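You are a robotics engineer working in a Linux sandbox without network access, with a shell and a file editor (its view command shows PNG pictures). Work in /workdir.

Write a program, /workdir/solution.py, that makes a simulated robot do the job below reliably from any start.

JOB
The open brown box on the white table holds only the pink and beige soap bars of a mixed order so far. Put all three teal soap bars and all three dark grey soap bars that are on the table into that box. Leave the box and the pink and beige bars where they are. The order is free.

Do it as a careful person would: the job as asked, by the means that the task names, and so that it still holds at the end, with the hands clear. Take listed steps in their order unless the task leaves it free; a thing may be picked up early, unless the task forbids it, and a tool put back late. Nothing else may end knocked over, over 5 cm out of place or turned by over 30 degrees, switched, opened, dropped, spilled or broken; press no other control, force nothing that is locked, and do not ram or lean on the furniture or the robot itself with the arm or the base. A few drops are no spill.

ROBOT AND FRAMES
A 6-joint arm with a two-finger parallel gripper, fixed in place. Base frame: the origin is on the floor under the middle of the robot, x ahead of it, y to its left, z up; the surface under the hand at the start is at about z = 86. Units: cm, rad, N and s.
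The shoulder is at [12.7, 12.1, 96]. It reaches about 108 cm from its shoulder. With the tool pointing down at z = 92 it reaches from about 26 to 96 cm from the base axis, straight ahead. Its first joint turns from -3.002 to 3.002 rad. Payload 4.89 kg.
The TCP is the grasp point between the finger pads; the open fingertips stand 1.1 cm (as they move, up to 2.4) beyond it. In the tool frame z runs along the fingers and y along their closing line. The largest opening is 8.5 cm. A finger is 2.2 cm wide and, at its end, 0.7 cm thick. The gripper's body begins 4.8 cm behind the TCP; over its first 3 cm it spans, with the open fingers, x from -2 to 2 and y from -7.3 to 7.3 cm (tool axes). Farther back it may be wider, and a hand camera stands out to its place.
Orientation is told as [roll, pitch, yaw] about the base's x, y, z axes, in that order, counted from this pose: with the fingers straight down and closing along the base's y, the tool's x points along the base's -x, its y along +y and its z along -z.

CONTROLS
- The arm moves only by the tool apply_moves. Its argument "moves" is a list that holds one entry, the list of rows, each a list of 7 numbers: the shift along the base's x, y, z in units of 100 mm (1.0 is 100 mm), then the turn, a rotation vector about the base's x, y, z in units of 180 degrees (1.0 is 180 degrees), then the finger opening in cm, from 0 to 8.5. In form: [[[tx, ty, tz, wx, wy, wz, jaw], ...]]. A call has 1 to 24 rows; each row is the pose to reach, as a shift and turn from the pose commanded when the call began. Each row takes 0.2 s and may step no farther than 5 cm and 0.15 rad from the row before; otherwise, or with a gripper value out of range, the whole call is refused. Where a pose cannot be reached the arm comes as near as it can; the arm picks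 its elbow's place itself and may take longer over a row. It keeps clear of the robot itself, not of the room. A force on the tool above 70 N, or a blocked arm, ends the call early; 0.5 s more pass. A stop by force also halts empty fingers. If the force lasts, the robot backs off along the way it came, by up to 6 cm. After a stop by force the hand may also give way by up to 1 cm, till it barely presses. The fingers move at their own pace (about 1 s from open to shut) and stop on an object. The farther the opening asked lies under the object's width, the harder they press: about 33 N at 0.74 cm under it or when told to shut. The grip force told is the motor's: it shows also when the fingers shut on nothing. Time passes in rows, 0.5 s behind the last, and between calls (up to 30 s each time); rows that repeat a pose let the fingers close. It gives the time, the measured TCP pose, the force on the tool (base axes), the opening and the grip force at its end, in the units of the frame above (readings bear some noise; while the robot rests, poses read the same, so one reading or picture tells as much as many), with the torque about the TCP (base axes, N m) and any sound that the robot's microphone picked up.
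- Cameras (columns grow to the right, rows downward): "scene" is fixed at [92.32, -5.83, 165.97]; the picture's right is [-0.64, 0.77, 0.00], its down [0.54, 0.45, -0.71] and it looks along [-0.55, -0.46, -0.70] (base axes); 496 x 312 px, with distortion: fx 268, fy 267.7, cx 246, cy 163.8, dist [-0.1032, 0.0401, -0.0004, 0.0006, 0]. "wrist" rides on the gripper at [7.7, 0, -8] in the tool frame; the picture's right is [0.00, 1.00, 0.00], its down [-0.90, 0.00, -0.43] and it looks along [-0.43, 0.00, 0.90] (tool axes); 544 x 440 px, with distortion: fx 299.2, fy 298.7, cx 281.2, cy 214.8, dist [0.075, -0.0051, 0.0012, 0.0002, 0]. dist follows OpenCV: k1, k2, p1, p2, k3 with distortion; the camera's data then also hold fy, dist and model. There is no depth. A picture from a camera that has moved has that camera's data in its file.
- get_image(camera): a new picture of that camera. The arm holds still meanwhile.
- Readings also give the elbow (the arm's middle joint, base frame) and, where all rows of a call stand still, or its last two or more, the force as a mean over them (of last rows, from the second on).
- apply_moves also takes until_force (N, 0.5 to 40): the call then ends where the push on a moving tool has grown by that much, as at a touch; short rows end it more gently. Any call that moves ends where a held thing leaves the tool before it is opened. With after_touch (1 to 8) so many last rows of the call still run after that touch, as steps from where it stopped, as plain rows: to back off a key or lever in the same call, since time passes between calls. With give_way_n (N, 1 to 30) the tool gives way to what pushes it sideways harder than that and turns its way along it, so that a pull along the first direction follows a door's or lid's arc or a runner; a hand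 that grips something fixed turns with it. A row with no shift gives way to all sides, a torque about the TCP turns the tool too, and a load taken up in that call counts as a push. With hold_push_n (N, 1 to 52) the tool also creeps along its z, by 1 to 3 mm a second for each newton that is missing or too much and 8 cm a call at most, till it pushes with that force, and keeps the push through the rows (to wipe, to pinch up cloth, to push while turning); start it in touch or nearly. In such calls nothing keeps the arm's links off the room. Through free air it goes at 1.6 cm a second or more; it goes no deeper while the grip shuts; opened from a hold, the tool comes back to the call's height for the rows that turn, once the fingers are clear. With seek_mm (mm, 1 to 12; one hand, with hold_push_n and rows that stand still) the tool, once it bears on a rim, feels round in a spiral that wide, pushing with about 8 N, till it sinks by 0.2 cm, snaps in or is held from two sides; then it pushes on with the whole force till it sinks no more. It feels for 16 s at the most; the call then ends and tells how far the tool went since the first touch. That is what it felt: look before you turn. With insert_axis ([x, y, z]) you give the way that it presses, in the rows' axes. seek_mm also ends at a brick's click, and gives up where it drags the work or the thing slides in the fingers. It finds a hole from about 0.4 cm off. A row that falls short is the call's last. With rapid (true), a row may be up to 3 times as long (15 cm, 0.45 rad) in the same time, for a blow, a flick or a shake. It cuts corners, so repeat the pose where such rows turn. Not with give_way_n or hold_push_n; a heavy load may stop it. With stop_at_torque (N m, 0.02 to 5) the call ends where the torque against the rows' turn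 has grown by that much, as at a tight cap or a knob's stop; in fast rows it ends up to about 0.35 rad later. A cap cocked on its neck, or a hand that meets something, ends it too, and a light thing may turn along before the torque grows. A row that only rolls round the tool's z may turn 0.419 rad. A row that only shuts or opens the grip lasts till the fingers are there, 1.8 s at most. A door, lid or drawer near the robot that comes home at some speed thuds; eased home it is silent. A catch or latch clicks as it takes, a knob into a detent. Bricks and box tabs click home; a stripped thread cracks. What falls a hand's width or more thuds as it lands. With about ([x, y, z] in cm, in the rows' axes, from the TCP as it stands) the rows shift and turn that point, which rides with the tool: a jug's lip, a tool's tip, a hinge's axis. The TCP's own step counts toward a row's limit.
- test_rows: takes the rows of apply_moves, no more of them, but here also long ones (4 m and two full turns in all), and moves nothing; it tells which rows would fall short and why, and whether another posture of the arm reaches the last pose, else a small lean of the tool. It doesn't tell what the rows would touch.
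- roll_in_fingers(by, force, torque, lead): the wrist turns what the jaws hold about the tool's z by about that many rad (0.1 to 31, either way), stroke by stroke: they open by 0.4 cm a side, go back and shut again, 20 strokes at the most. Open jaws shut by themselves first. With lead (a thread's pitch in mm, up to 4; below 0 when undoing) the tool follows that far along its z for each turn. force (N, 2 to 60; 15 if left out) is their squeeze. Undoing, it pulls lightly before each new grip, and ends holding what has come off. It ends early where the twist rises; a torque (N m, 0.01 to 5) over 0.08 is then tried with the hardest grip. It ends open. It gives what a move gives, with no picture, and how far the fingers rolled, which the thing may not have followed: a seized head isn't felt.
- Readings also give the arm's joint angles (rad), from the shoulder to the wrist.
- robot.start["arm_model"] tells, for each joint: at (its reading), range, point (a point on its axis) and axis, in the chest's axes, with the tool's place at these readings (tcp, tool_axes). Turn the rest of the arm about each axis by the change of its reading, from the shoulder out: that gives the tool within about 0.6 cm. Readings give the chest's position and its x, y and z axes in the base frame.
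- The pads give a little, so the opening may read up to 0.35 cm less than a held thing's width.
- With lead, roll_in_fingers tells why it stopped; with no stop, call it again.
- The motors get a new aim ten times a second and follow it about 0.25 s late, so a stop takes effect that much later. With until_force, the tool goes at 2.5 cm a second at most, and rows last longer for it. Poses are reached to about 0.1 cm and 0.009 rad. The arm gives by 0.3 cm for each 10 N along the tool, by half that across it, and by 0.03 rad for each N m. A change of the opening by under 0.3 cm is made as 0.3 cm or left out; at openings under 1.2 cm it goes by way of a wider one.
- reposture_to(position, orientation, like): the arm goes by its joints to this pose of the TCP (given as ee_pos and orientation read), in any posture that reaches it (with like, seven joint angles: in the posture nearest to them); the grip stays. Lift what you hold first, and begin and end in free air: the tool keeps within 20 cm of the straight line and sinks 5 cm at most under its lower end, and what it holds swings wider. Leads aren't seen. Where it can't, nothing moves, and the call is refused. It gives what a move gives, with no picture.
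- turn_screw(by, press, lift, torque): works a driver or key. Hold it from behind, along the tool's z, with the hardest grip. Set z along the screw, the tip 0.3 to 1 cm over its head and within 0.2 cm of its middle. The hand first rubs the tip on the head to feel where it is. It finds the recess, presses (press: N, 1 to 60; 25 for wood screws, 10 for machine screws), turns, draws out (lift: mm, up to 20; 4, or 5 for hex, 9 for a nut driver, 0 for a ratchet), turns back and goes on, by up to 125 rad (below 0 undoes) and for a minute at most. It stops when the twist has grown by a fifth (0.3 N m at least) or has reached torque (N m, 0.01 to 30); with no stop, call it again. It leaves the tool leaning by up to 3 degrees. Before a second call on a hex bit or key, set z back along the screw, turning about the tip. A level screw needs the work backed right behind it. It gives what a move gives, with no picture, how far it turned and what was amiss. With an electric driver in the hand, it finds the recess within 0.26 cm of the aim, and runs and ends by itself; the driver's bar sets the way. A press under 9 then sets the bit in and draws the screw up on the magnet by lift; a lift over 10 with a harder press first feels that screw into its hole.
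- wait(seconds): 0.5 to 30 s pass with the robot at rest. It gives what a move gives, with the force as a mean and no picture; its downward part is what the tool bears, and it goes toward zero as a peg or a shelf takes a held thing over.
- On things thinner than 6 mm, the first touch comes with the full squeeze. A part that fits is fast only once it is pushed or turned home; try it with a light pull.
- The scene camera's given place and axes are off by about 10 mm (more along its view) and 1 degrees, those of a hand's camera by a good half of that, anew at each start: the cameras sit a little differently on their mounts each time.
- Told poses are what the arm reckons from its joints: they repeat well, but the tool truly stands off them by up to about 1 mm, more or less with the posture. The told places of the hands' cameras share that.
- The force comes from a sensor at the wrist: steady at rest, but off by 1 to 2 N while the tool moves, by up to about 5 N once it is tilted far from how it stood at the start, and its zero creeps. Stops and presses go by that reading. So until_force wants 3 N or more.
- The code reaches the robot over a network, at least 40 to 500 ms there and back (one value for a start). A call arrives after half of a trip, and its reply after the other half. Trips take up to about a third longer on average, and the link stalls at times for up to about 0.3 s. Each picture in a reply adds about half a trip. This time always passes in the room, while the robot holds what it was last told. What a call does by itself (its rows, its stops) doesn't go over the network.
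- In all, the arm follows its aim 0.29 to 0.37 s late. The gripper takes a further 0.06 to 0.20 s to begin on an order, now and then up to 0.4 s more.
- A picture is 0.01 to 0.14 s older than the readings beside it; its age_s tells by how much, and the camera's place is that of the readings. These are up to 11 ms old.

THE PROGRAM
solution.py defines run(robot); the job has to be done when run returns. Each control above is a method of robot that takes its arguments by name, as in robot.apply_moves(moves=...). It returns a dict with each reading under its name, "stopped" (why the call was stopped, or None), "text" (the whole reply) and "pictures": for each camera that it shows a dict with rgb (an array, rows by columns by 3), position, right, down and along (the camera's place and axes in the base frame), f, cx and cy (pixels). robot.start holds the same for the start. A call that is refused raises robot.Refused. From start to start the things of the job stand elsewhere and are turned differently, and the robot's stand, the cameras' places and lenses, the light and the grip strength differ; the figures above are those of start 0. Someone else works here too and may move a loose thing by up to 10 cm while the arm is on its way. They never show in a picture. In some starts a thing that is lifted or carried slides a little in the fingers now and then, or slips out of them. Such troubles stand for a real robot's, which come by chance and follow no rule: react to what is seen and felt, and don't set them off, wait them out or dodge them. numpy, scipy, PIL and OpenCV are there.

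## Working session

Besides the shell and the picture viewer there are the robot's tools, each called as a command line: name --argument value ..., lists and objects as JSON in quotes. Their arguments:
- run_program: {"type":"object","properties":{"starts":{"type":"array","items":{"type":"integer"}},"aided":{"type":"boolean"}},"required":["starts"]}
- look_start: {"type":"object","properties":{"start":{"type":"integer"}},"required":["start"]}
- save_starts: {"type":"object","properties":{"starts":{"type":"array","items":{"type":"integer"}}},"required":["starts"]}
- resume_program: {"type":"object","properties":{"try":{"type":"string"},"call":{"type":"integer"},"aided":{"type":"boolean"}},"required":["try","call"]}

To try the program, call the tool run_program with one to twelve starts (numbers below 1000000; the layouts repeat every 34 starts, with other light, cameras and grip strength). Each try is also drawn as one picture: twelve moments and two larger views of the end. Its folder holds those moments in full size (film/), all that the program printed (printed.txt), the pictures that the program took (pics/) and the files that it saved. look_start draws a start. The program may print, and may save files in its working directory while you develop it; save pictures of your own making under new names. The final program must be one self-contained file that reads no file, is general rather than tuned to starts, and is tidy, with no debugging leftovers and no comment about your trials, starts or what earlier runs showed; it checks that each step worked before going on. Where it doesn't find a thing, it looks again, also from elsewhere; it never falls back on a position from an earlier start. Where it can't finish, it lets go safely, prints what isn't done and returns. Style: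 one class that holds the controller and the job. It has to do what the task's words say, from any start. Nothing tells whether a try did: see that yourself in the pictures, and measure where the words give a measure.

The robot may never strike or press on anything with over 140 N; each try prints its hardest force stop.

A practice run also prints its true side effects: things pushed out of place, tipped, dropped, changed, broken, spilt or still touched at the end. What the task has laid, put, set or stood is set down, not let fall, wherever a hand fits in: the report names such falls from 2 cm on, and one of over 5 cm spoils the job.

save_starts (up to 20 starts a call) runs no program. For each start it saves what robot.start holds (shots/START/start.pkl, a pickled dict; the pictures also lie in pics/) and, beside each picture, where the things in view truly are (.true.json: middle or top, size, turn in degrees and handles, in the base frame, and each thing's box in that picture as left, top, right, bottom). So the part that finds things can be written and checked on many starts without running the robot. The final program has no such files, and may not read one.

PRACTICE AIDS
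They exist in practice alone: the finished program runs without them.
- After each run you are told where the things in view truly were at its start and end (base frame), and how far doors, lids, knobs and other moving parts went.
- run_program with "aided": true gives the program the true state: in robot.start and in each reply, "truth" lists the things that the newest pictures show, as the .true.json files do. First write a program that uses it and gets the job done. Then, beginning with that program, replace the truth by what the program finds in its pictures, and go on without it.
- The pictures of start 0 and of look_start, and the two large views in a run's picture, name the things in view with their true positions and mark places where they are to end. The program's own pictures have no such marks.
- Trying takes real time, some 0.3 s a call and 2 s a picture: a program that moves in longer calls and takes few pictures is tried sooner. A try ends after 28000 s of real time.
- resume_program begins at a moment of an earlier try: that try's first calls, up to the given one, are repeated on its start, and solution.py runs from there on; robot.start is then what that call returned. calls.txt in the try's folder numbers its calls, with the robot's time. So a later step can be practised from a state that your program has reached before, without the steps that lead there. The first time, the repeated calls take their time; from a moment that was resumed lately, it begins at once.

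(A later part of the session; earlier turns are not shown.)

```bash
cd /workdir && wc -l packer.py dev.py && sed -n 1,420p packer.py
```

```text
  972 packer.py
   45 dev.py
 1017 total
"""Puts the teal and the dark grey soap bars from the table into the open brown box.

The hand camera surveys the table and calibrates its own mount. Each bar is then measured by
stereo from close by, gripped across its width, checked in the hand and set down by touch on
the lowest free place in the box. Lengths are in cm, angles in rad, all in the base frame.
"""
import itertools
from types import SimpleNamespace as Record

import cv2
import numpy as np
from scipy import ndimage
from scipy.optimize import least_squares, minimize
from scipy.spatial.transform import Rotation

ORDER = {"teal": 3, "dark grey": 3}
TABLE = 86.0
BAR = np.array([11.5, 6.1, 2.1])

# The box: height of the rim, and half sizes of the rim outside, the mouth and the floor inside.
RIM = TABLE + 14.0
BOX_RIM = np.array([14.25, 10.45])
BOX_MOUTH = np.array([13.2, 9.4])
BOX_FLOOR = np.array([11.9, 8.0])
STACK_OFFSET = 4.2

# The hand: its pose for zero angles, the camera's place, the open fingers in the picture.
DOWN = np.diag([-1.0, 1.0, -1.0])
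CAMERA = np.array([7.7, 0.0, -8.0])
FINGERS_IN_VIEW = [
    [(0, 335), (30, 330), (100, 245), (165, 243), (175, 310), (115, 440), (0, 440)],
    [(544, 335), (525, 330), (455, 245), (385, 243), (375, 310), (435, 440), (544, 440)],
]
OPEN, GRIP = 8.5, 4.8
TRAVEL_HEIGHT = RIM + 6.0
UP = np.array([0.0, 0.0, 1.0])


class SoapPacker:
    """Arm control, vision and the job."""

    class Setback(Exception):
        """A step did not work; the job looks again and goes on."""

    def __init__(self, robot):
        self.robot = robot
        self.state = robot.start
        self.jaw = OPEN
        model, chest = robot.start["arm_model"], np.array(robot.start["chest position"])
        self.joints = [i for i, (low, high) in enumerate(model["range"]) if high > low]
        self.home = Record(
            angles=np.array(model["at"])[self.joints], limits=np.array(model["range"])[self.joints],
            points=np.array(model["point"])[self.joints] + chest, axes=np.array(model["axis"])[self.joints],
            p=np.array(model["tcp"]) + chest, R=np.array(model["tool_axes"]).T)
        self.mount = None
        self.white = None
        self.box = None
        self.pile = None
        self.held = None
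        self.on_table = []
        self.packed = dict.fromkeys(ORDER, 0)

    # ------------------------------------------------------------------ geometry

    @staticmethod
    def turn(yaw=0.0, pitch=0.0, roll=0.0):
        return Rotation.from_euler("xyz", [roll, pitch, yaw]).as_matrix()

    @staticmethod
    def wrap(angle):
        return (angle + np.pi) % (2 * np.pi) - np.pi

    @staticmethod
    def block(x, y, z, step):
        """Points that fill a cuboid given by three ranges."""
        axes = [np.linspace(a, b, int(np.ceil(abs(b - a) / step)) + 1) for a, b in (x, y, z)]
        return np.stack(np.meshgrid(*axes), -1).reshape(-1, 3)

    @staticmethod
    def tip_reach(opening):
        """How far the fingertips stand beyond the TCP; their links swing forward as they shut."""
        return np.sqrt(5.71 ** 2 - (3.76 - (OPEN - opening) / 2) ** 2) - 3.2

    def finger_points(self, opening):
        tip, inner = self.tip_reach(opening), opening / 2
        side = np.vstack([
            self.block((-1.1, 1.1), (inner, inner + 0.7), (tip - 1.5, tip), 0.55),
            self.block((-1.1, 1.1), (inner, inner + 1.3), (tip - 3.0, tip - 1.8), 1.2),
            self.block((-2.0, 2.0), (inner, inner + 2.2), (tip - 3.3, tip - 3.3), 1.2)])
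        return np.vstack([side, side * [1, -1, 1]])

    def body_points(self):
        """The hand behind the fingers: links, palm, flange, the block on its back and the camera."""
        ring = np.array([(3.9 * np.cos(a), 4.3 * np.sin(a), z) for z in (-7, -10, -13, -16, -19)
                         for a in np.linspace(0, 2 * np.pi, 12, endpoint=False)])
        return np.vstack([
            self.block((-2, 2), (-7.3, 7.3), (-7.8, -4.0), 2.1), ring,
            self.block((-6.0, -6.0), (-2, 2), (-11.6, -6.8), 2.0),
            self.block((6.8, 9.0), (-1.5, 1.5), (-7.4, -7.4), 1.5),
            self.block((9.9, 9.9), (-1.5, 1.5), (-10.8, -9.0), 1.5)])

    def bar_points(self):
        return self.block(*[(-size / 2, size / 2) for size in BAR], 2.1)

    def box_gap(self, points, inside=False):
        """Distance of points from the box, for points that belong outside or inside its walls."""
        local = (points - self.box.p) @ self.box.R
        xy, z = np.abs(local[..., :2]), points[..., 2]

        def beyond(half, radius):
            q = xy - half + radius
            return np.linalg.norm(np.maximum(q, 0), axis=-1) + np.minimum(q.max(-1), 0) - radius

        def solid(sideways, upward):
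            return np.hypot(np.maximum(sideways, 0), np.maximum(upward, 0)) + np.minimum(np.maximum(sideways, upward), 0)

        share = np.clip((z - TABLE) / (RIM - TABLE), 0, 1)[..., None]
        wall = beyond(BOX_FLOOR + (BOX_MOUTH - BOX_FLOOR) * share, 1.5)
        if inside:
            return solid(-wall, z - RIM)
        lip = solid(beyond(BOX_RIM, 2.0), np.abs(z - RIM + 1.0) - 1.0)
        latches = solid(beyond(np.array([16.7, 5.8]), 1.0), np.abs(z - RIM + 2.0) - 2.0)
        return np.minimum(solid(wall - 0.3, z - RIM), np.minimum(lip, latches))

    # ------------------------------------------------------------------ the arm

    @property
    def p(self):
        return np.array(self.state["ee_pos"])

    @property
    def R(self):
        return Rotation.from_euler("xyz", self.state["orientation"]).as_matrix() @ DOWN

    def bearing(self, p):
        return np.arctan2(p[1] - self.home.points[0, 1], p[0] - self.home.points[0, 0])

    @staticmethod
    def lean_and_yaw(R):
        """Splits a tool orientation into a lean (rotation vector) and a yaw before it."""
        axis = np.cross(UP, -R[:, 2])
        lean = axis * np.arccos(np.clip(-R[2, 2], -1, 1)) / max(np.linalg.norm(axis), 1e-9)
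        level = Rotation.from_rotvec(-lean).as_matrix() @ R @ DOWN
        return lean, np.arctan2(level[1, 0], level[0, 0])

    def forward(self, angles):
        """Tool pose, and the points and axes of the joints, at these joint angles."""
        home, R, shift, points, axes = self.home, np.eye(3), np.zeros(3), [], []
        turns = Rotation.from_rotvec(home.axes * (angles - home.angles)[:, None]).as_matrix()
        for turn, point, axis in zip(turns, home.points, home.axes):
            points.append(R @ point + shift)
            axes.append(R @ axis)
            shift, R = shift + R @ (point - turn @ point), R @ turn
        return R @ home.p + shift, R @ home.R, np.array(points), np.array(axes)

    def inverse(self, p, R, bend=0.25):
        """Joint angles for a tool pose with the elbow still bent, or None if it is out of reach."""
        angles = self.home.angles.copy()
        angles[0] += self.wrap(self.bearing(p) - self.bearing(self.home.p))
        angles[5] = self.wrap(angles[0] - self.lean_and_yaw(R)[1])
        for _ in range(25):
            at, facing, points, axes = self.forward(angles)
            error = np.r_[(p - at) / 30, Rotation.from_matrix(R @ facing.T).as_rotvec()]
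            if np.linalg.norm(error) < 1e-3:
                angles[5] = self.wrap(angles[5])
                room = np.minimum(angles - self.home.limits[:, 0], self.home.limits[:, 1] - angles)
                return angles if room.min() > 0.08 and angles[2] > bend else None
            jacobian = np.vstack([np.cross(axes, at - points).T / 30, axes.T])
            step = jacobian.T @ np.linalg.solve(jacobian @ jacobian.T + 3e-4 * np.eye(6), error)
            angles = angles + step * min(1.0, 0.4 / np.abs(step).max())
        return None

    def within_reach(self, p, R):
        """The nearest reachable pose in free air: the tool leans outward, then draws inward."""
        bearing = self.bearing(p)
        outward = np.array([np.cos(bearing), np.sin(bearing), 0.0])
        for k in range(30):
            lean = Rotation.from_rotvec(np.cross(outward, UP) * min(0.05 * k, 0.3)).as_matrix()
            pose = p - outward * max(k - 4, 0) * 0.8, lean @ R
            if self.inverse(*pose, bend=0.35) is not None:
                return pose
        raise self.Setback("a pose is out of reach")

    def between(self, start, goal, step, eased=True):
        """Poses along a straight line; the hand turns the way round that its last joint allows."""
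        (lean0, yaw0), (lean1, yaw1) = self.lean_and_yaw(start[1]), self.lean_and_yaw(goal[1])
        spin = self.wrap(yaw1 - yaw0)
        ends = [self.inverse(*pose, bend=0.0) for pose in (start, goal)]
        if ends[0] is not None and ends[1] is not None:
            by_joints = (ends[1][0] - ends[1][5]) - (ends[0][0] - ends[0][5])
            spin = by_joints + self.wrap(spin - by_joints)
        count = max(np.linalg.norm(goal[0] - start[0]) / step, np.linalg.norm(np.r_[lean1 - lean0, spin]) / 0.125, 1)
        shares = np.linspace(0, 1, int(np.ceil(count * (1.25 if eased else 1))) + 1)[1:]
        if eased:
            shares = 0.55 * shares + 0.45 * (1 - np.cos(np.pi * shares)) / 2
        return [(start[0] + s * (goal[0] - start[0]),
                 Rotation.from_rotvec(lean0 + s * (lean1 - lean0)).as_matrix() @ self.turn(yaw0 + s * spin) @ DOWN)
                for s in shares]

    def path(self, goals, step=4.5, start=None):
        poses = [start or (self.p, self.R)]
        for goal in goals:
            poses += self.between(poses[-1], goal, step)
        return poses[1:]

    def rows(self, poses):
        p0, R0 = self.p, self.R
        return [[*map(float, np.r_[(p - p0) / 10, Rotation.from_matrix(R @ R0.T).as_rotvec() / np.pi]), float(self.jaw)]
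                for p, R in poses]

    def follow(self, poses, touch=None):
        """Runs through poses. True if the last was reached, False after a touch or a row out of reach."""
        guard = {"until_force": touch} if touch else {}
        for first in range(0, len(poses), 22):
            part = poses[first:first + 22]
            self.state = self.robot.apply_moves(moves=[self.rows(part + part[-1:])], **guard)
            if self.held is not None and not self.gripping():
                raise self.Setback("the bar has slipped out of the fingers")
            if self.state["stopped"] and not touch:
                raise self.Setback(self.state["stopped"])
            if self.state["stopped"] or "out of reach" in self.state["text"]:
                return False
        return True

    def feel_to(self, p, R, gentle=1.2):
        """A straight move that ends at a touch and slows down over its last stretch."""
        start = self.p
        distance = np.linalg.norm(p - start)
        marks = np.r_[np.arange(distance, gentle, -0.5)[1:], np.arange(min(gentle, distance), 0, -0.15)[1:], 0]
        return self.follow([(p + (start - p) * mark / max(distance, 1e-6), R) for mark in marks], touch=4.5)

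    def route(self, p, R):
        """Waypoints to a pose, by way of a height that clears the box."""
        goals = []
        if self.p[2] < TRAVEL_HEIGHT - 1.5:
            goals.append(self.within_reach(np.r_[self.p[:2], TRAVEL_HEIGHT], self.R))
        if p[2] < TRAVEL_HEIGHT - 1.5:
            goals.append(self.within_reach(np.r_[p[:2], TRAVEL_HEIGHT], R))
        return goals + [(p, R)]

    def travel(self, p, R):
        return self.follow(self.path(self.route(p, R), step=3.5 if self.held else 4.5))

    def allowed(self, poses):
        """Asks the controller whether the arm gets through these poses without meeting itself."""
        picks = np.unique(np.linspace(0, len(poses) - 1, 24).round().astype(int))
        return "would fall short" not in self.robot.test_rows(moves=[self.rows([poses[i] for i in picks])])

    def set_jaw(self, opening):
        self.jaw = opening
        self.state = self.robot.apply_moves(moves=[[[0, 0, 0, 0, 0, 0, float(opening)]] * 3])

    def gripping(self):
        return BAR[1] - 0.7 < self.state["width"] < BAR[1] + 0.7

    # ------------------------------------------------------------------ pictures

    def view_of(self, picture, hidden=()):
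        """An undistorted picture with its camera; `hidden` are polygons of it that are not to be used."""
        K = np.array([[picture["f"], 0, picture["cx"]], [0, picture.get("fy", picture["f"]), picture["cy"]], [0, 0, 1]])
        dist = np.array(picture.get("dist", np.zeros(5)), float)
        usable = np.full(picture["rgb"].shape[:2], 255, np.uint8)
        for polygon in hidden:
            cv2.fillPoly(usable, [np.array(polygon, np.int32)], 0)
        R = Rotation.from_matrix(np.column_stack([picture[k] for k in ("right", "down", "along")])).as_matrix()
        return Record(rgb=cv2.undistort(np.ascontiguousarray(picture["rgb"]), K, dist).astype(np.float32),
                      usable=cv2.undistort(usable, K, dist) > 250, K=K, R=R, p=np.array(picture["position"], float))

    def look(self, hidden=FINGERS_IN_VIEW):
        view = self.view_of(self.robot.get_image(camera="wrist")["pictures"]["wrist"], hidden)
        if self.mount is not None:
            self.correct(view)
        return view

    def correct(self, view):
        view.p = view.p + view.R @ self.mount[:3]
        view.R = view.R @ Rotation.from_rotvec(self.mount[3:]).as_matrix()

    @staticmethod
    def project(view, points):
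        pixels = (points - view.p) @ view.R @ view.K.T
        return (pixels[..., :2] / np.maximum(pixels[..., 2:], 1e-3)).astype(np.float32)

    @staticmethod
    def rays(view, pixels):
        rays = np.concatenate([pixels, np.ones_like(pixels[..., :1])], -1) @ np.linalg.inv(view.K).T @ view.R.T
        return rays / np.linalg.norm(rays, axis=-1, keepdims=True)

    @staticmethod
    def plane_to_picture(view, z):
        return view.K @ view.R.T @ (np.diag([1.0, 1.0, z]) - np.outer(view.p, UP))

    @staticmethod
    def table_colour(views):
        pixels = np.vstack([view.rgb[view.usable][::17] for view in views])
        low, high = np.percentile(pixels.min(1), [60, 90])
        return np.median(pixels[(pixels.min(1) >= low) & (pixels.min(1) <= high)], axis=0)

    @staticmethod
    def shades(rgb, white):
        """Brightness against the table, and the excess of red and of blue over green."""
        r, g, b = np.moveaxis(rgb / white, -1, 0)
        return (r + g + b) / 3, (r - g) / (r + g + 0.06), (b - g) / (b + g + 0.06)

    def evidence(self, rgb, colour):
        """1 for the wrapper's colour, a little for white print and glare, -1 for other colours."""
        light, red, blue = self.shades(rgb, self.white)
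        plain = (np.abs(red) < 0.1) & (blue > -0.07)
        own = red < -0.14 if colour == "teal" else plain & (light < 0.52)
        return np.where(own, 1.0, np.where(plain | (red < 0) & (colour == "teal"), np.where(light > 0.45, 0.3, -0.3), -1.0))

    def calibrate(self, views):
        """Finds the hand camera's error on its mount: rays to one feature from two views must meet."""
        sift, matcher, pairs = cv2.SIFT_create(1500, contrastThreshold=0.02), cv2.BFMatcher(), []
        features = []
        for view in views:
            grey = (np.sqrt(view.rgb.mean(2) / 255) * 255).astype(np.uint8)
            points, looks = sift.detectAndCompute(grey, cv2.erode(view.usable.astype(np.uint8), np.ones((7, 7))))
            pixels = np.array([point.pt for point in points]).reshape(-1, 2) - 0.25
            features.append((self.rays(view, pixels) @ view.R, looks))
        for i, j in itertools.combinations(range(len(views)), 2):
            if min(len(features[i][0]), len(features[j][0])) > 1 and np.linalg.norm(views[i].p - views[j].p) > 3:
                pairs += [(i, j, *features[i][0][best.queryIdx], *features[j][0][best.trainIdx])
                          for best, second in matcher.knnMatch(features[i][1], features[j][1], k=2)
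                          if best.distance < 0.8 * second.distance]
        places, axes = np.array([view.p for view in views]), np.array([view.R for view in views])

        def meeting(pairs, mount):
            i, j = pairs[:, 0].astype(int), pairs[:, 1].astype(int)
            p, R = places + axes @ mount[:3], axes @ Rotation.from_rotvec(mount[3:]).as_matrix()
            a, b = np.einsum("nij,nj->ni", R[i], pairs[:, 2:5]), np.einsum("nij,nj->ni", R[j], pairs[:, 5:8])
            normal, base = np.cross(a, b), p[j] - p[i]
            size = np.maximum(np.linalg.norm(normal, axis=1), 1e-6)
            reach = (np.cross(base, b) * normal).sum(1) / size ** 2
            miss = (base * normal).sum(1) / size / np.maximum(1.4 * reach, 1.0)
            return p[i, 2] + reach * a[:, 2], miss * views[0].K[0, 0]

        mount, spread = np.zeros(6), np.array([0.5] * 3 + [0.01] * 3)
        pairs = np.array(pairs).reshape(-1, 8)
        height, miss = meeting(pairs, mount)
        pairs = pairs[(np.abs(miss) < 15) & (height > TABLE - 4) & (height < RIM + 3)]
        for pixels in (4.0, 1.5, 0.6):
            def residuals(mount):
                miss = meeting(pairs, mount)[1] / pixels
                return np.r_[np.sign(miss) * np.sqrt(np.log1p(miss ** 2)), mount / spread]
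            mount = least_squares(residuals, mount, x_scale=spread, max_nfev=20).x
        self.mount = mount
        for view in views:
            self.correct(view)

    # ------------------------------------------------------------------ stereo

    @staticmethod
    def smoothed(cost, small=0.1, large=1.5):
        """Semi-global smoothing of a cost volume (rows, columns, heights)."""
        total = np.zeros_like(cost)
        for axis, way in itertools.product((0, 1), (1, -1)):
            running = 0
            for line, out in zip(np.moveaxis(cost, axis, 0)[::way], np.moveaxis(total, axis, 0)[::way]):
                running = running + line
                out += running
                running -= running.min(1, keepdims=True)
                carried = np.minimum(running, large)
                carried[:, 1:] = np.minimum(carried[:, 1:], running[:, :-1] + small)
                carried[:, :-1] = np.minimum(carried[:, :-1], running[:, 1:] + small)
                running = carried
        return total

    def heights_in(self, view, others, levels):
        """The height of what each pixel shows, by sweeping level planes through the other views."""
        def mean(image):
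            return cv2.blur(image, (7, 7))

        heights = np.full(view.usable.shape, np.nan, np.float32)
        x, y, w, h = cv2.boundingRect(view.wanted.astype(np.uint8))
        if min(w, h) < 10:
            return heights
        detail, red, blue, _ = cv2.split(view.layers[y:y + h, x:x + w])
        energy = mean(detail * detail) + 0.004
        cost = np.empty((h, w, len(levels)), np.float32)
        for k, z in enumerate(levels):
            to_plane = np.linalg.inv(self.plane_to_picture(view, z)) @ [[1, 0, x], [0, 1, y], [0, 0, 1]]
            agreement = seen = 0
            for other in others:
                detail2, red2, blue2, usable = cv2.split(cv2.warpPerspective(
                    other.layers, self.plane_to_picture(other, z) @ to_plane, (w, h),
                    flags=cv2.INTER_LINEAR | cv2.WARP_INVERSE_MAP))
                alike = np.maximum(mean(detail * detail2), 0) / np.sqrt(energy * (mean(detail2 * detail2) + 0.004))
                agreement += usable * (alike - np.minimum(np.abs(red - red2) + np.abs(blue - blue2), 2) / 4)
                seen += usable
            cost[..., k] = 0.04 * min(1, abs(z - TABLE)) - agreement / (0.7 * seen + 0.3 * len(others))
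        heights[y:y + h, x:x + w] = levels[self.smoothed(cost).argmin(2)]
        heights[~view.wanted] = np.nan
        return heights

    def outline(self, view, points, margin=0):
        """The part of a picture that a convex body covers."""
        mask = np.zeros(view.usable.shape, np.uint8)
        points = points[(points - view.p) @ view.R[:, 2] > 2]
        if len(points) > 2:
            cv2.fillConvexPoly(mask, cv2.convexHull(self.project(view, points)).round().astype(np.int32), 1)
        return cv2.dilate(mask, np.ones((2 * margin + 1,) * 2)) > 0

    def box_body(self, top, bottom):
        return np.vstack([self.block((-half[0], half[0]), (-half[1], half[1]), (z, z), 3.0)
                          for half, z in ((top, RIM), (bottom, TABLE))]) @ self.box.R.T + self.box.p

    def point_cloud(self, views, top, step, region=None, in_box=False):
        """Coloured points that three views agree on, outside the box or inside it."""
        levels = np.r_[0.0, TABLE - np.array([12, 9, 6.5, 4.5, 3, 1.8]), np.arange(TABLE - 0.6, top, step)]
        for view in views:
            usable = view.usable
            if not in_box:
                usable = usable & ~self.outline(view, self.box_body(BOX_RIM, BOX_FLOOR), 2)
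            view.wanted = usable if region is None else usable & self.outline(view, region)
            root = np.sqrt(cv2.GaussianBlur(view.rgb, (0, 0), 0.7) + 4)
            grey = root.mean(2)
            view.layers = np.dstack([grey - cv2.GaussianBlur(grey, (0, 0), 4), root[..., 0] - root[..., 1],
                                     root[..., 2] - root[..., 1], usable.astype(np.float32)])
        for view in views:
```

```bash
cd /workdir && cat dev.py && ls runs runs/007_start4 && cat runs/007_start4/printed.txt | head -120
```

```text
# ---- development recorder ----
import pickle, time, traceback, copy
class Rec:
    def __init__(s, robot): s.robot = robot; s.start = robot.start; s.Refused = robot.Refused; s.calls = []
    def __getattr__(s, name):
        f = getattr(s.robot, name)
        def call(**kw):
            r = f(**kw); s.calls.append((name, kw, r))
            if name == 'apply_moves' and (r['stopped'] or 'out of reach' in r['text'] or 'sound' in r['text'] or 'heard' in r['text']):
                print('   [%d] t=%.1f' % (len(s.calls), r['time_s']), r['ee_pos'], r['force'], r['width'], [l[:110] for l in r['text'].split('\n')[11:] if not l.startswith('chest')])
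            return r
        return call
def fmt(b):
    e = np.degrees(Rotation.from_matrix(b.R).as_euler('xyz'))
    return '%s %s rpy %s s=%.2f own=%.2f' % (b.colour, np.round(b.p, 2), np.round(e, 0), b.score, b.own)
class Dev(SoapPacker):
    def n(s): return '[%d %.0fs]' % (len(s.robot.calls), s.state['time_s'])
    def calibrate(s, v):
        super().calibrate(v); print(s.n(), 'mount', np.round(s.mount[:3], 2), np.round(np.degrees(s.mount[3:]), 2), 'white', s.white)
    def point_cloud(s, views, *a, **k):
        c = super().point_cloud(views, *a, **k)
        s.scans.append(dict(call=len(s.robot.calls), n=len(views), a=a, k=k, box=copy.copy(s.box)))
        return c
    def find_bars(s, cloud, cell):
        r = super().find_bars(cloud, cell)
        for b in r: print(s.n(), '  bar', fmt(b))
        return r
    def find_box(s, views, *a):
        b = super().find_box(views, *a); print(s.n(), 'box', len(views), np.round(b.p[:2], 2), round(np.degrees(b.yaw), 1), 'score %.2f' % b.score); return b
    def match_bar(s, *a):
        m = super().match_bar(*a); print(s.n(), 'match', np.round(m.move, 2), '%.2f' % m.likeness); return m
    def plan_grasp(s, bar, *a):
        t = time.process_time(); g = super().plan_grasp(bar, *a)
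        if g: print(s.n(), 'GRASP', bar.colour, np.round(g.p, 1), 'in bar', np.round((g.p - bar.p) @ bar.R, 2), 'rpy', np.round(Rotation.from_matrix(g.R @ DOWN).as_euler('xyz'), 2), 'open %.2f bite %.2f cost %.2f gap %.1f  %.1fs' % (g.opening, g.bite, g.cost, g.gap, time.process_time() - t))
        return g
    def plan_laying(s, *a):
        w = super().plan_laying(*a); print(s.n(), 'LAY', np.round((w.p - s.box.p) @ s.box.R, 2), np.round(Rotation.from_matrix(w.R @ DOWN).as_euler('xyz'), 2), 'gap %.2f cost %.2f' % (w.gap, w.cost)); return w
def run(robot):
    r = Rec(robot); d = Dev(r); d.scans = []
    try: d.run()
    except Exception: traceback.print_exc(); print(traceback.format_exc())
    print('cpu', time.process_time())
    pickle.dump(dict(start=robot.start, calls=r.calls, scans=d.scans, mount=d.mount, white=d.white), open('log.pkl', 'wb'))
runs:
002_start0
004_start4
005_start19
005_start3
005_start4
006_start4
007_start4

runs/007_start4:
calls.txt
film
film.png
log.pkl
pics
printed.txt
solution.py
[1 0s] box 1 [ 14.22 -57.96] 45.5 score 1.51
   [33] t=34.1 [1.75, -47.97, 120.0] [1.6, -0.8, 0.5] 8.51 []
[34 34s] mount [0.47 0.6  0.95] [ 0.03  0.05 -0.41] white [137. 137. 137.]
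[34 34s] box 16 [ 15.08 -57.06] 44.5 score 1.64
[34 34s]   bar teal [ 58.28 -48.98  88.95] rpy [-0.  0. 25.] s=0.99 own=0.79
[34 34s]   bar teal [ 52.68 -43.35  88.95] rpy [-0. -0. 11.] s=0.99 own=0.78
[34 34s]   bar teal [ 69.38 -41.14  88.95] rpy [ -0.   0. 160.] s=0.87 own=0.67
[34 34s]   bar dark grey [ 34.94 -69.21  86.85] rpy [  0.   0. 120.] s=0.83 own=0.64
[34 34s]   bar dark grey [ 62.04 -56.61  88.42] rpy [ 21.  -8. 167.] s=0.81 own=0.63
[34 34s]   bar dark grey [ 23.75 -30.98  86.85] rpy [   0.   -0. -178.] s=0.76 own=0.46
[34 34s]   bar dark grey [ -8.54 -16.29  92.01] rpy [-14. -80. 166.] s=0.44 own=0.94
[43 58s] box 4 [ 14.88 -57.26] 44.5 score 1.54
   [44] t=62.8 [2.71, -39.53, 109.06] [0.6, -0.8, 0.7] 8.51 []
   [46] t=63.9 [2.71, -39.53, 109.07] [0.9, -0.5, 0.8] 8.51 []
   [48] t=65.0 [2.71, -39.53, 109.07] [0.6, -0.7, 0.6] 8.51 []
   [50] t=66.0 [2.71, -39.53, 109.06] [0.5, -0.8, 0.5] 8.51 []
Looking again: a dark grey bar is not where it was.
[59 77s]   bar teal [ 69.34 -40.99  89.04] rpy [ -1.   1. 160.] s=0.87 own=0.71
[60 77s] GRASP teal [ 69.6 -41.1  90.2] in bar [-0.28  0.    1.2 ] rpy [ 0.01  0.14 -0.35] open 8.40 bite 0.85 cost 0.21 gap 32.1  2.2s
[62 87s] match [-0.07 -0.03  0.09 -0.  ] 0.68
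[64 92s] match [-0.13 -0.04 -0.01 -0.02] 0.60
[66 96s] LAY [ 4.2  -0.29 90.39] [-0.    0.15 -0.79] gap 1.15 cost 2.32
[69 103s] match [ 0.27  0.03 -0.13  0.02] 0.60
[69 103s] box 1 [ 14.88 -57.26] 45.0 score 0.71
[69 103s] LAY [ 4.17 -0.49 90.52] [ 0.    0.12 -0.79] gap 1.20 cost 2.24
   [74] t=115.4 [18.29, -54.69, 90.49] [0.1, -1.3, 1.3] 6.12 ['stopped in row 10: the force on the tool changed by as much as was asked; the commanded pose now lies on the r']
[84 126s] box 4 [ 14.88 -57.26] 45.5 score 1.53
[84 126s]   bar teal [ 18.24 -54.54  89.28] rpy [  0.  -2. 133.] s=0.91 own=0.70
[92 137s]   bar teal [ 52.65 -43.42  89.03] rpy [-1. -0. 12.] s=0.99 own=0.84
[92 137s]   bar teal [ 58.2  -48.75  89.11] rpy [-2. -1. 23.] s=0.99 own=0.85
[92 137s]   bar dark grey [ 60.58 -54.94  88.32] rpy [-16.  18.  17.] s=0.55 own=0.77
[95 137s] GRASP teal [ 50.3 -43.9  90.3] in bar [-2.44  0.    1.29] rpy [-0.01  0.29  0.21] open 8.40 bite 0.85 cost 1.17 gap 13.9  2.3s
[97 147s] match [ 0.65 -0.26 -1.49 -0.12] 0.63
   [98] t=151.5 [50.32, -43.93, 90.63] [0.1, 0.1, 1.9] 8.51 ['stopped in row 18: the force on the tool changed by as much as was asked; the commanded pose now lies on the r']
[99 152s] match [-0.44  0.06 -0.18  0.29] 0.54
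[101 155s] LAY [-3.6   1.88 90.81] [ 0.    0.3  -0.78] gap 1.23 cost 2.41
[103 160s] match [ 0.16 -0.18 -0.87  0.26] 0.52
[103 160s] box 1 [ 14.98 -57.16] 45.5 score 0.77
[103 160s] LAY [-3.42  2.63 92.67] [-0.    0.26 -0.78] gap 2.11 cost 4.12
   [107] t=173.1 [10.64, -57.85, 90.94] [0.5, -0.6, -0.9] 6.07 ['stopped in row 22: the force on the tool changed by as much as was asked; the commanded pose now lies on the r']
[108 176s] LAY [-3.42  2.63 92.67] [-0.    0.26 -0.78] gap 2.11 cost 4.12
[110 177s] match [ 0.18 -0.06 -0.16 -0.01] 0.53
[110 177s] box 1 [ 14.98 -57.16] 45.5 score 0.76
[110 177s] LAY [-3.36  2.75 92.89] [-0.    0.27 -0.78] gap 2.19 cost 4.12
   [114] t=190.4 [10.56, -57.72, 90.94] [0.8, -0.1, 1.0] 6.07 ['stopped in row 22: the force on the tool changed by as much as was asked; the commanded pose now lies on the r']
[115 193s] LAY [-3.36  2.75 92.89] [-0.    0.27 -0.78] gap 2.19 cost 4.12
[117 194s] match [ 0.5   0.07 -0.42 -0.02] 0.53
[117 194s] box 1 [ 14.78 -57.36] 45.5 score 0.75
[117 194s] LAY [-3.43  2.43 92.51] [-0.    0.18 -0.78] gap 1.26 cost 3.26
   [121] t=207.1 [10.79, -58.02, 91.13] [0.4, 0.1, -0.5] 6.07 ['stopped in row 19: the force on the tool changed by as much as was asked; the commanded pose now lies on the r']
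[131 217s] box 4 [ 14.88 -57.26] 45.5 score 1.53
[131 217s]   bar teal [ 12.46 -59.87  89.39] rpy [  0.   0. 135.] s=1.01 own=0.86
[131 217s]   bar teal [ 18.29 -54.49  89.39] rpy [  0.  -0. 134.] s=0.85 own=0.70
[139 229s]   bar teal [ 58.19 -48.82  89.01] rpy [ 0. -0. 23.] s=1.04 own=0.85
[139 229s]   bar dark grey [ 62.24 -56.45  88.43] rpy [ 21.  -7. 161.] s=0.80 own=0.78
[140 229s] GRASP teal [ 60.  -48.   90.1] in bar [2.   0.   1.05] rpy [ 0.  -0.   0.4] open 8.40 bite 0.85 cost 0.34 gap 19.2  2.1s
[142 237s] match [ 0.07  0.02 -0.04  0.03] 0.63
[144 242s] match [-0.01  0.08  0.03  0.  ] 0.36
Looking again: a teal bar has been moved.
[153 250s]   bar teal [ 58.29 -48.83  89.  ] rpy [ 0. -0. 21.] s=0.96 own=0.82
[153 250s]   bar dark grey [ 62.19 -56.62  88.5 ] rpy [ 19.  -9. 167.] s=0.88 own=0.82
[154 250s] GRASP dark grey [ 63.2 -56.5  89.5] in bar [-0.78 -0.    1.2 ] rpy [-0.34  0.29 -0.28] open 8.40 bite 0.85 cost 0.51 gap 25.6  2.1s
[156 260s] match [-0.07 -0.   -0.07  0.03] 0.71
[158 265s] match [-0.08 -0.03 -0.04  0.02] 0.67
[160 269s] LAY [ 4.2  -0.82 92.62] [-0.    0.15 -0.78] gap 1.35 cost 4.40
[163 276s] match [ 0.09  0.09 -0.03  0.02] 0.38
[163 276s] box 1 [ 14.78 -57.16] 44.5 score 0.51
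[163 276s] LAY [ 4.2  -0.82 92.62] [-0.    0.15 -0.78] gap 1.35 cost 4.40
   [167] t=286.2 [18.35, -54.9, 92.68] [1.4, 0.9, 1.9] 6.12 ['stopped in row 10: the force on the tool changed by as much as was asked; the commanded pose now lies on the r']
[177 296s] box 4 [ 14.88 -57.26] 45.5 score 1.52
[177 296s]   bar teal [ 12.58 -59.85  89.38] rpy [ -1.   0. 135.] s=0.97 own=0.85
[177 296s]   bar dark grey [ 17.89 -54.4   91.39] rpy [  0.   0. 139.] s=0.83 own=0.81
[185 307s]   bar dark grey [ 35.1  -69.82  87.  ] rpy [  0.   0. 119.] s=0.87 own=0.68
[186 307s] GRASP dark grey [ 35.6 -70.7  88.1] in bar [-1.   -0.    1.11] rpy [-0.   -0.   -1.06] open 8.40 bite 0.79 cost 0.86 gap 3.8  1.7s
[188 316s] match [-0.11 -0.03  0.06 -0.01] 0.84
[190 321s] match [-0.17 -0.05 -0.04 -0.02] 0.81
[192 325s] LAY [-4.2  -1.   92.54] [ 0.    0.   -0.78] gap 1.38 cost 4.40
[194 329s] match [ 0.09 -0.27 -0.09  0.01] 0.74
[194 329s] box 1 [ 14.28 -56.96] 42.0 score 0.47
[194 329s] LAY [-3.93 -0.89 92.64] [ 0.   -0.01 -0.84] gap 1.19 cost 4.43
   [198] t=339.8 [11.93, -60.28, 92.56] [0.0, -0.1, 1.8] 6.07 ['stopped in row 10: the force on the tool changed by as much as was asked; the commanded pose now lies on the r']
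[208 350s] box 4 [ 14.88 -57.26] 45.5 score 1.56
[208 350s]   bar dark grey [ 10.95 -59.35  91.4 ] rpy [  0.   0. 131.] s=0.87 own=0.69
[208 350s]   bar dark grey [ 17.95 -54.46  91.32] rpy [  3.   1. 138.] s=0.85 own=0.79
[216 360s]   bar dark grey [ 23.67 -31.46  86.87] rpy [ 1. -0.  2.] s=0.83 own=0.63
[217 360s] GRASP dark grey [ 22.2 -31.5  88.2] in bar [-1.5  -0.    1.33] rpy [ 0.02 -0.    0.03] open 8.40 bite 0.57 cost 1.30 gap 2.5  1.9s
[219 368s] match [ 0.07  0.03  0.05 -0.01] 0.78
[221 373s] match [ 0.21  0.07 -0.07 -0.  ] 0.80
[223 377s] LAY [-4.2   1.54 94.81] [ 0.    0.   -0.78] gap 1.59 cost 6.40
[225 381s] match [ 0.43 -0.08 -0.21 -0.01] 0.81
[225 381s] box 1 [ 14.78 -57.36] 45.5 score 0.78
[225 381s] LAY [-4.12  1.96 95.03] [-0.    0.01 -0.78] gap 1.69 cost 6.40
   [229] t=390.7 [10.62, -58.83, 94.85] [0.0, 0.3, 0.9] 6.12 ['stopped in row 11: the force on the tool changed by as much as was asked; the commanded pose now lies on the r']
[239 401s] box 4 [ 14.88 -57.26] 45.5 score 1.60
[239 401s]   bar dark grey [ 17.92 -54.33  91.29] rpy [  4.  -0. 138.] s=0.84 own=0.84
[239 401s]   bar dark grey [ 11.68 -59.98  93.4 ] rpy [  0.   0. 135.] s=0.83 own=0.65
[247 412s]   bar teal [ 58.13 -48.63  89.  ] rpy [ 0. -0. 20.] s=1.04 own=0.85
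[248 412s] GRASP teal [ 58.1 -48.6  90. ] in bar [ 0.   -0.    1.05] rpy [ 0.   -0.    0.35] open 8.40 bite 0.85 cost 0.09 gap 17.2  2.4s
[250 421s] match [ 0.14 -0.   -0.11  0.04] 0.61
[252 426s] match [ 0.2   0.09 -0.11  0.02] 0.67
[254 430s] LAY [4.200e+00 3.000e-02 9.456e+01] [-0.    0.   -0.78] gap 1.57 cost 6.40
[256 435s] match [ 0.89  0.19 -0.82 -0.02] 0.53
[256 435s] box 1 [ 14.78 -57.36] 45.5 score 0.80
[256 435s] LAY [ 4.01  0.88 95.4 ] [ 0.    0.02 -0.78] gap 1.83 cost 6.40
   [260] t=445.6 [17.06, -53.83, 94.6] [-0.3, 0.8, 2.1] 6.07 ['stopped in row 15: the force on the tool changed by as much as was asked; the commanded pose now lies on the r']
[270 456s] box 4 [ 14.88 -57.26] 45.5 score 1.59
[270 456s]   bar teal [ 17.1  -53.88  93.41] rpy [ -0.   0. 135.] s=0.86 own=0.84
[270 456s]   bar dark grey [ 11.58 -59.87  93.42] rpy [  0.  -0. 135.] s=0.76 own=0.64
Done.
cpu 85.781771505
```

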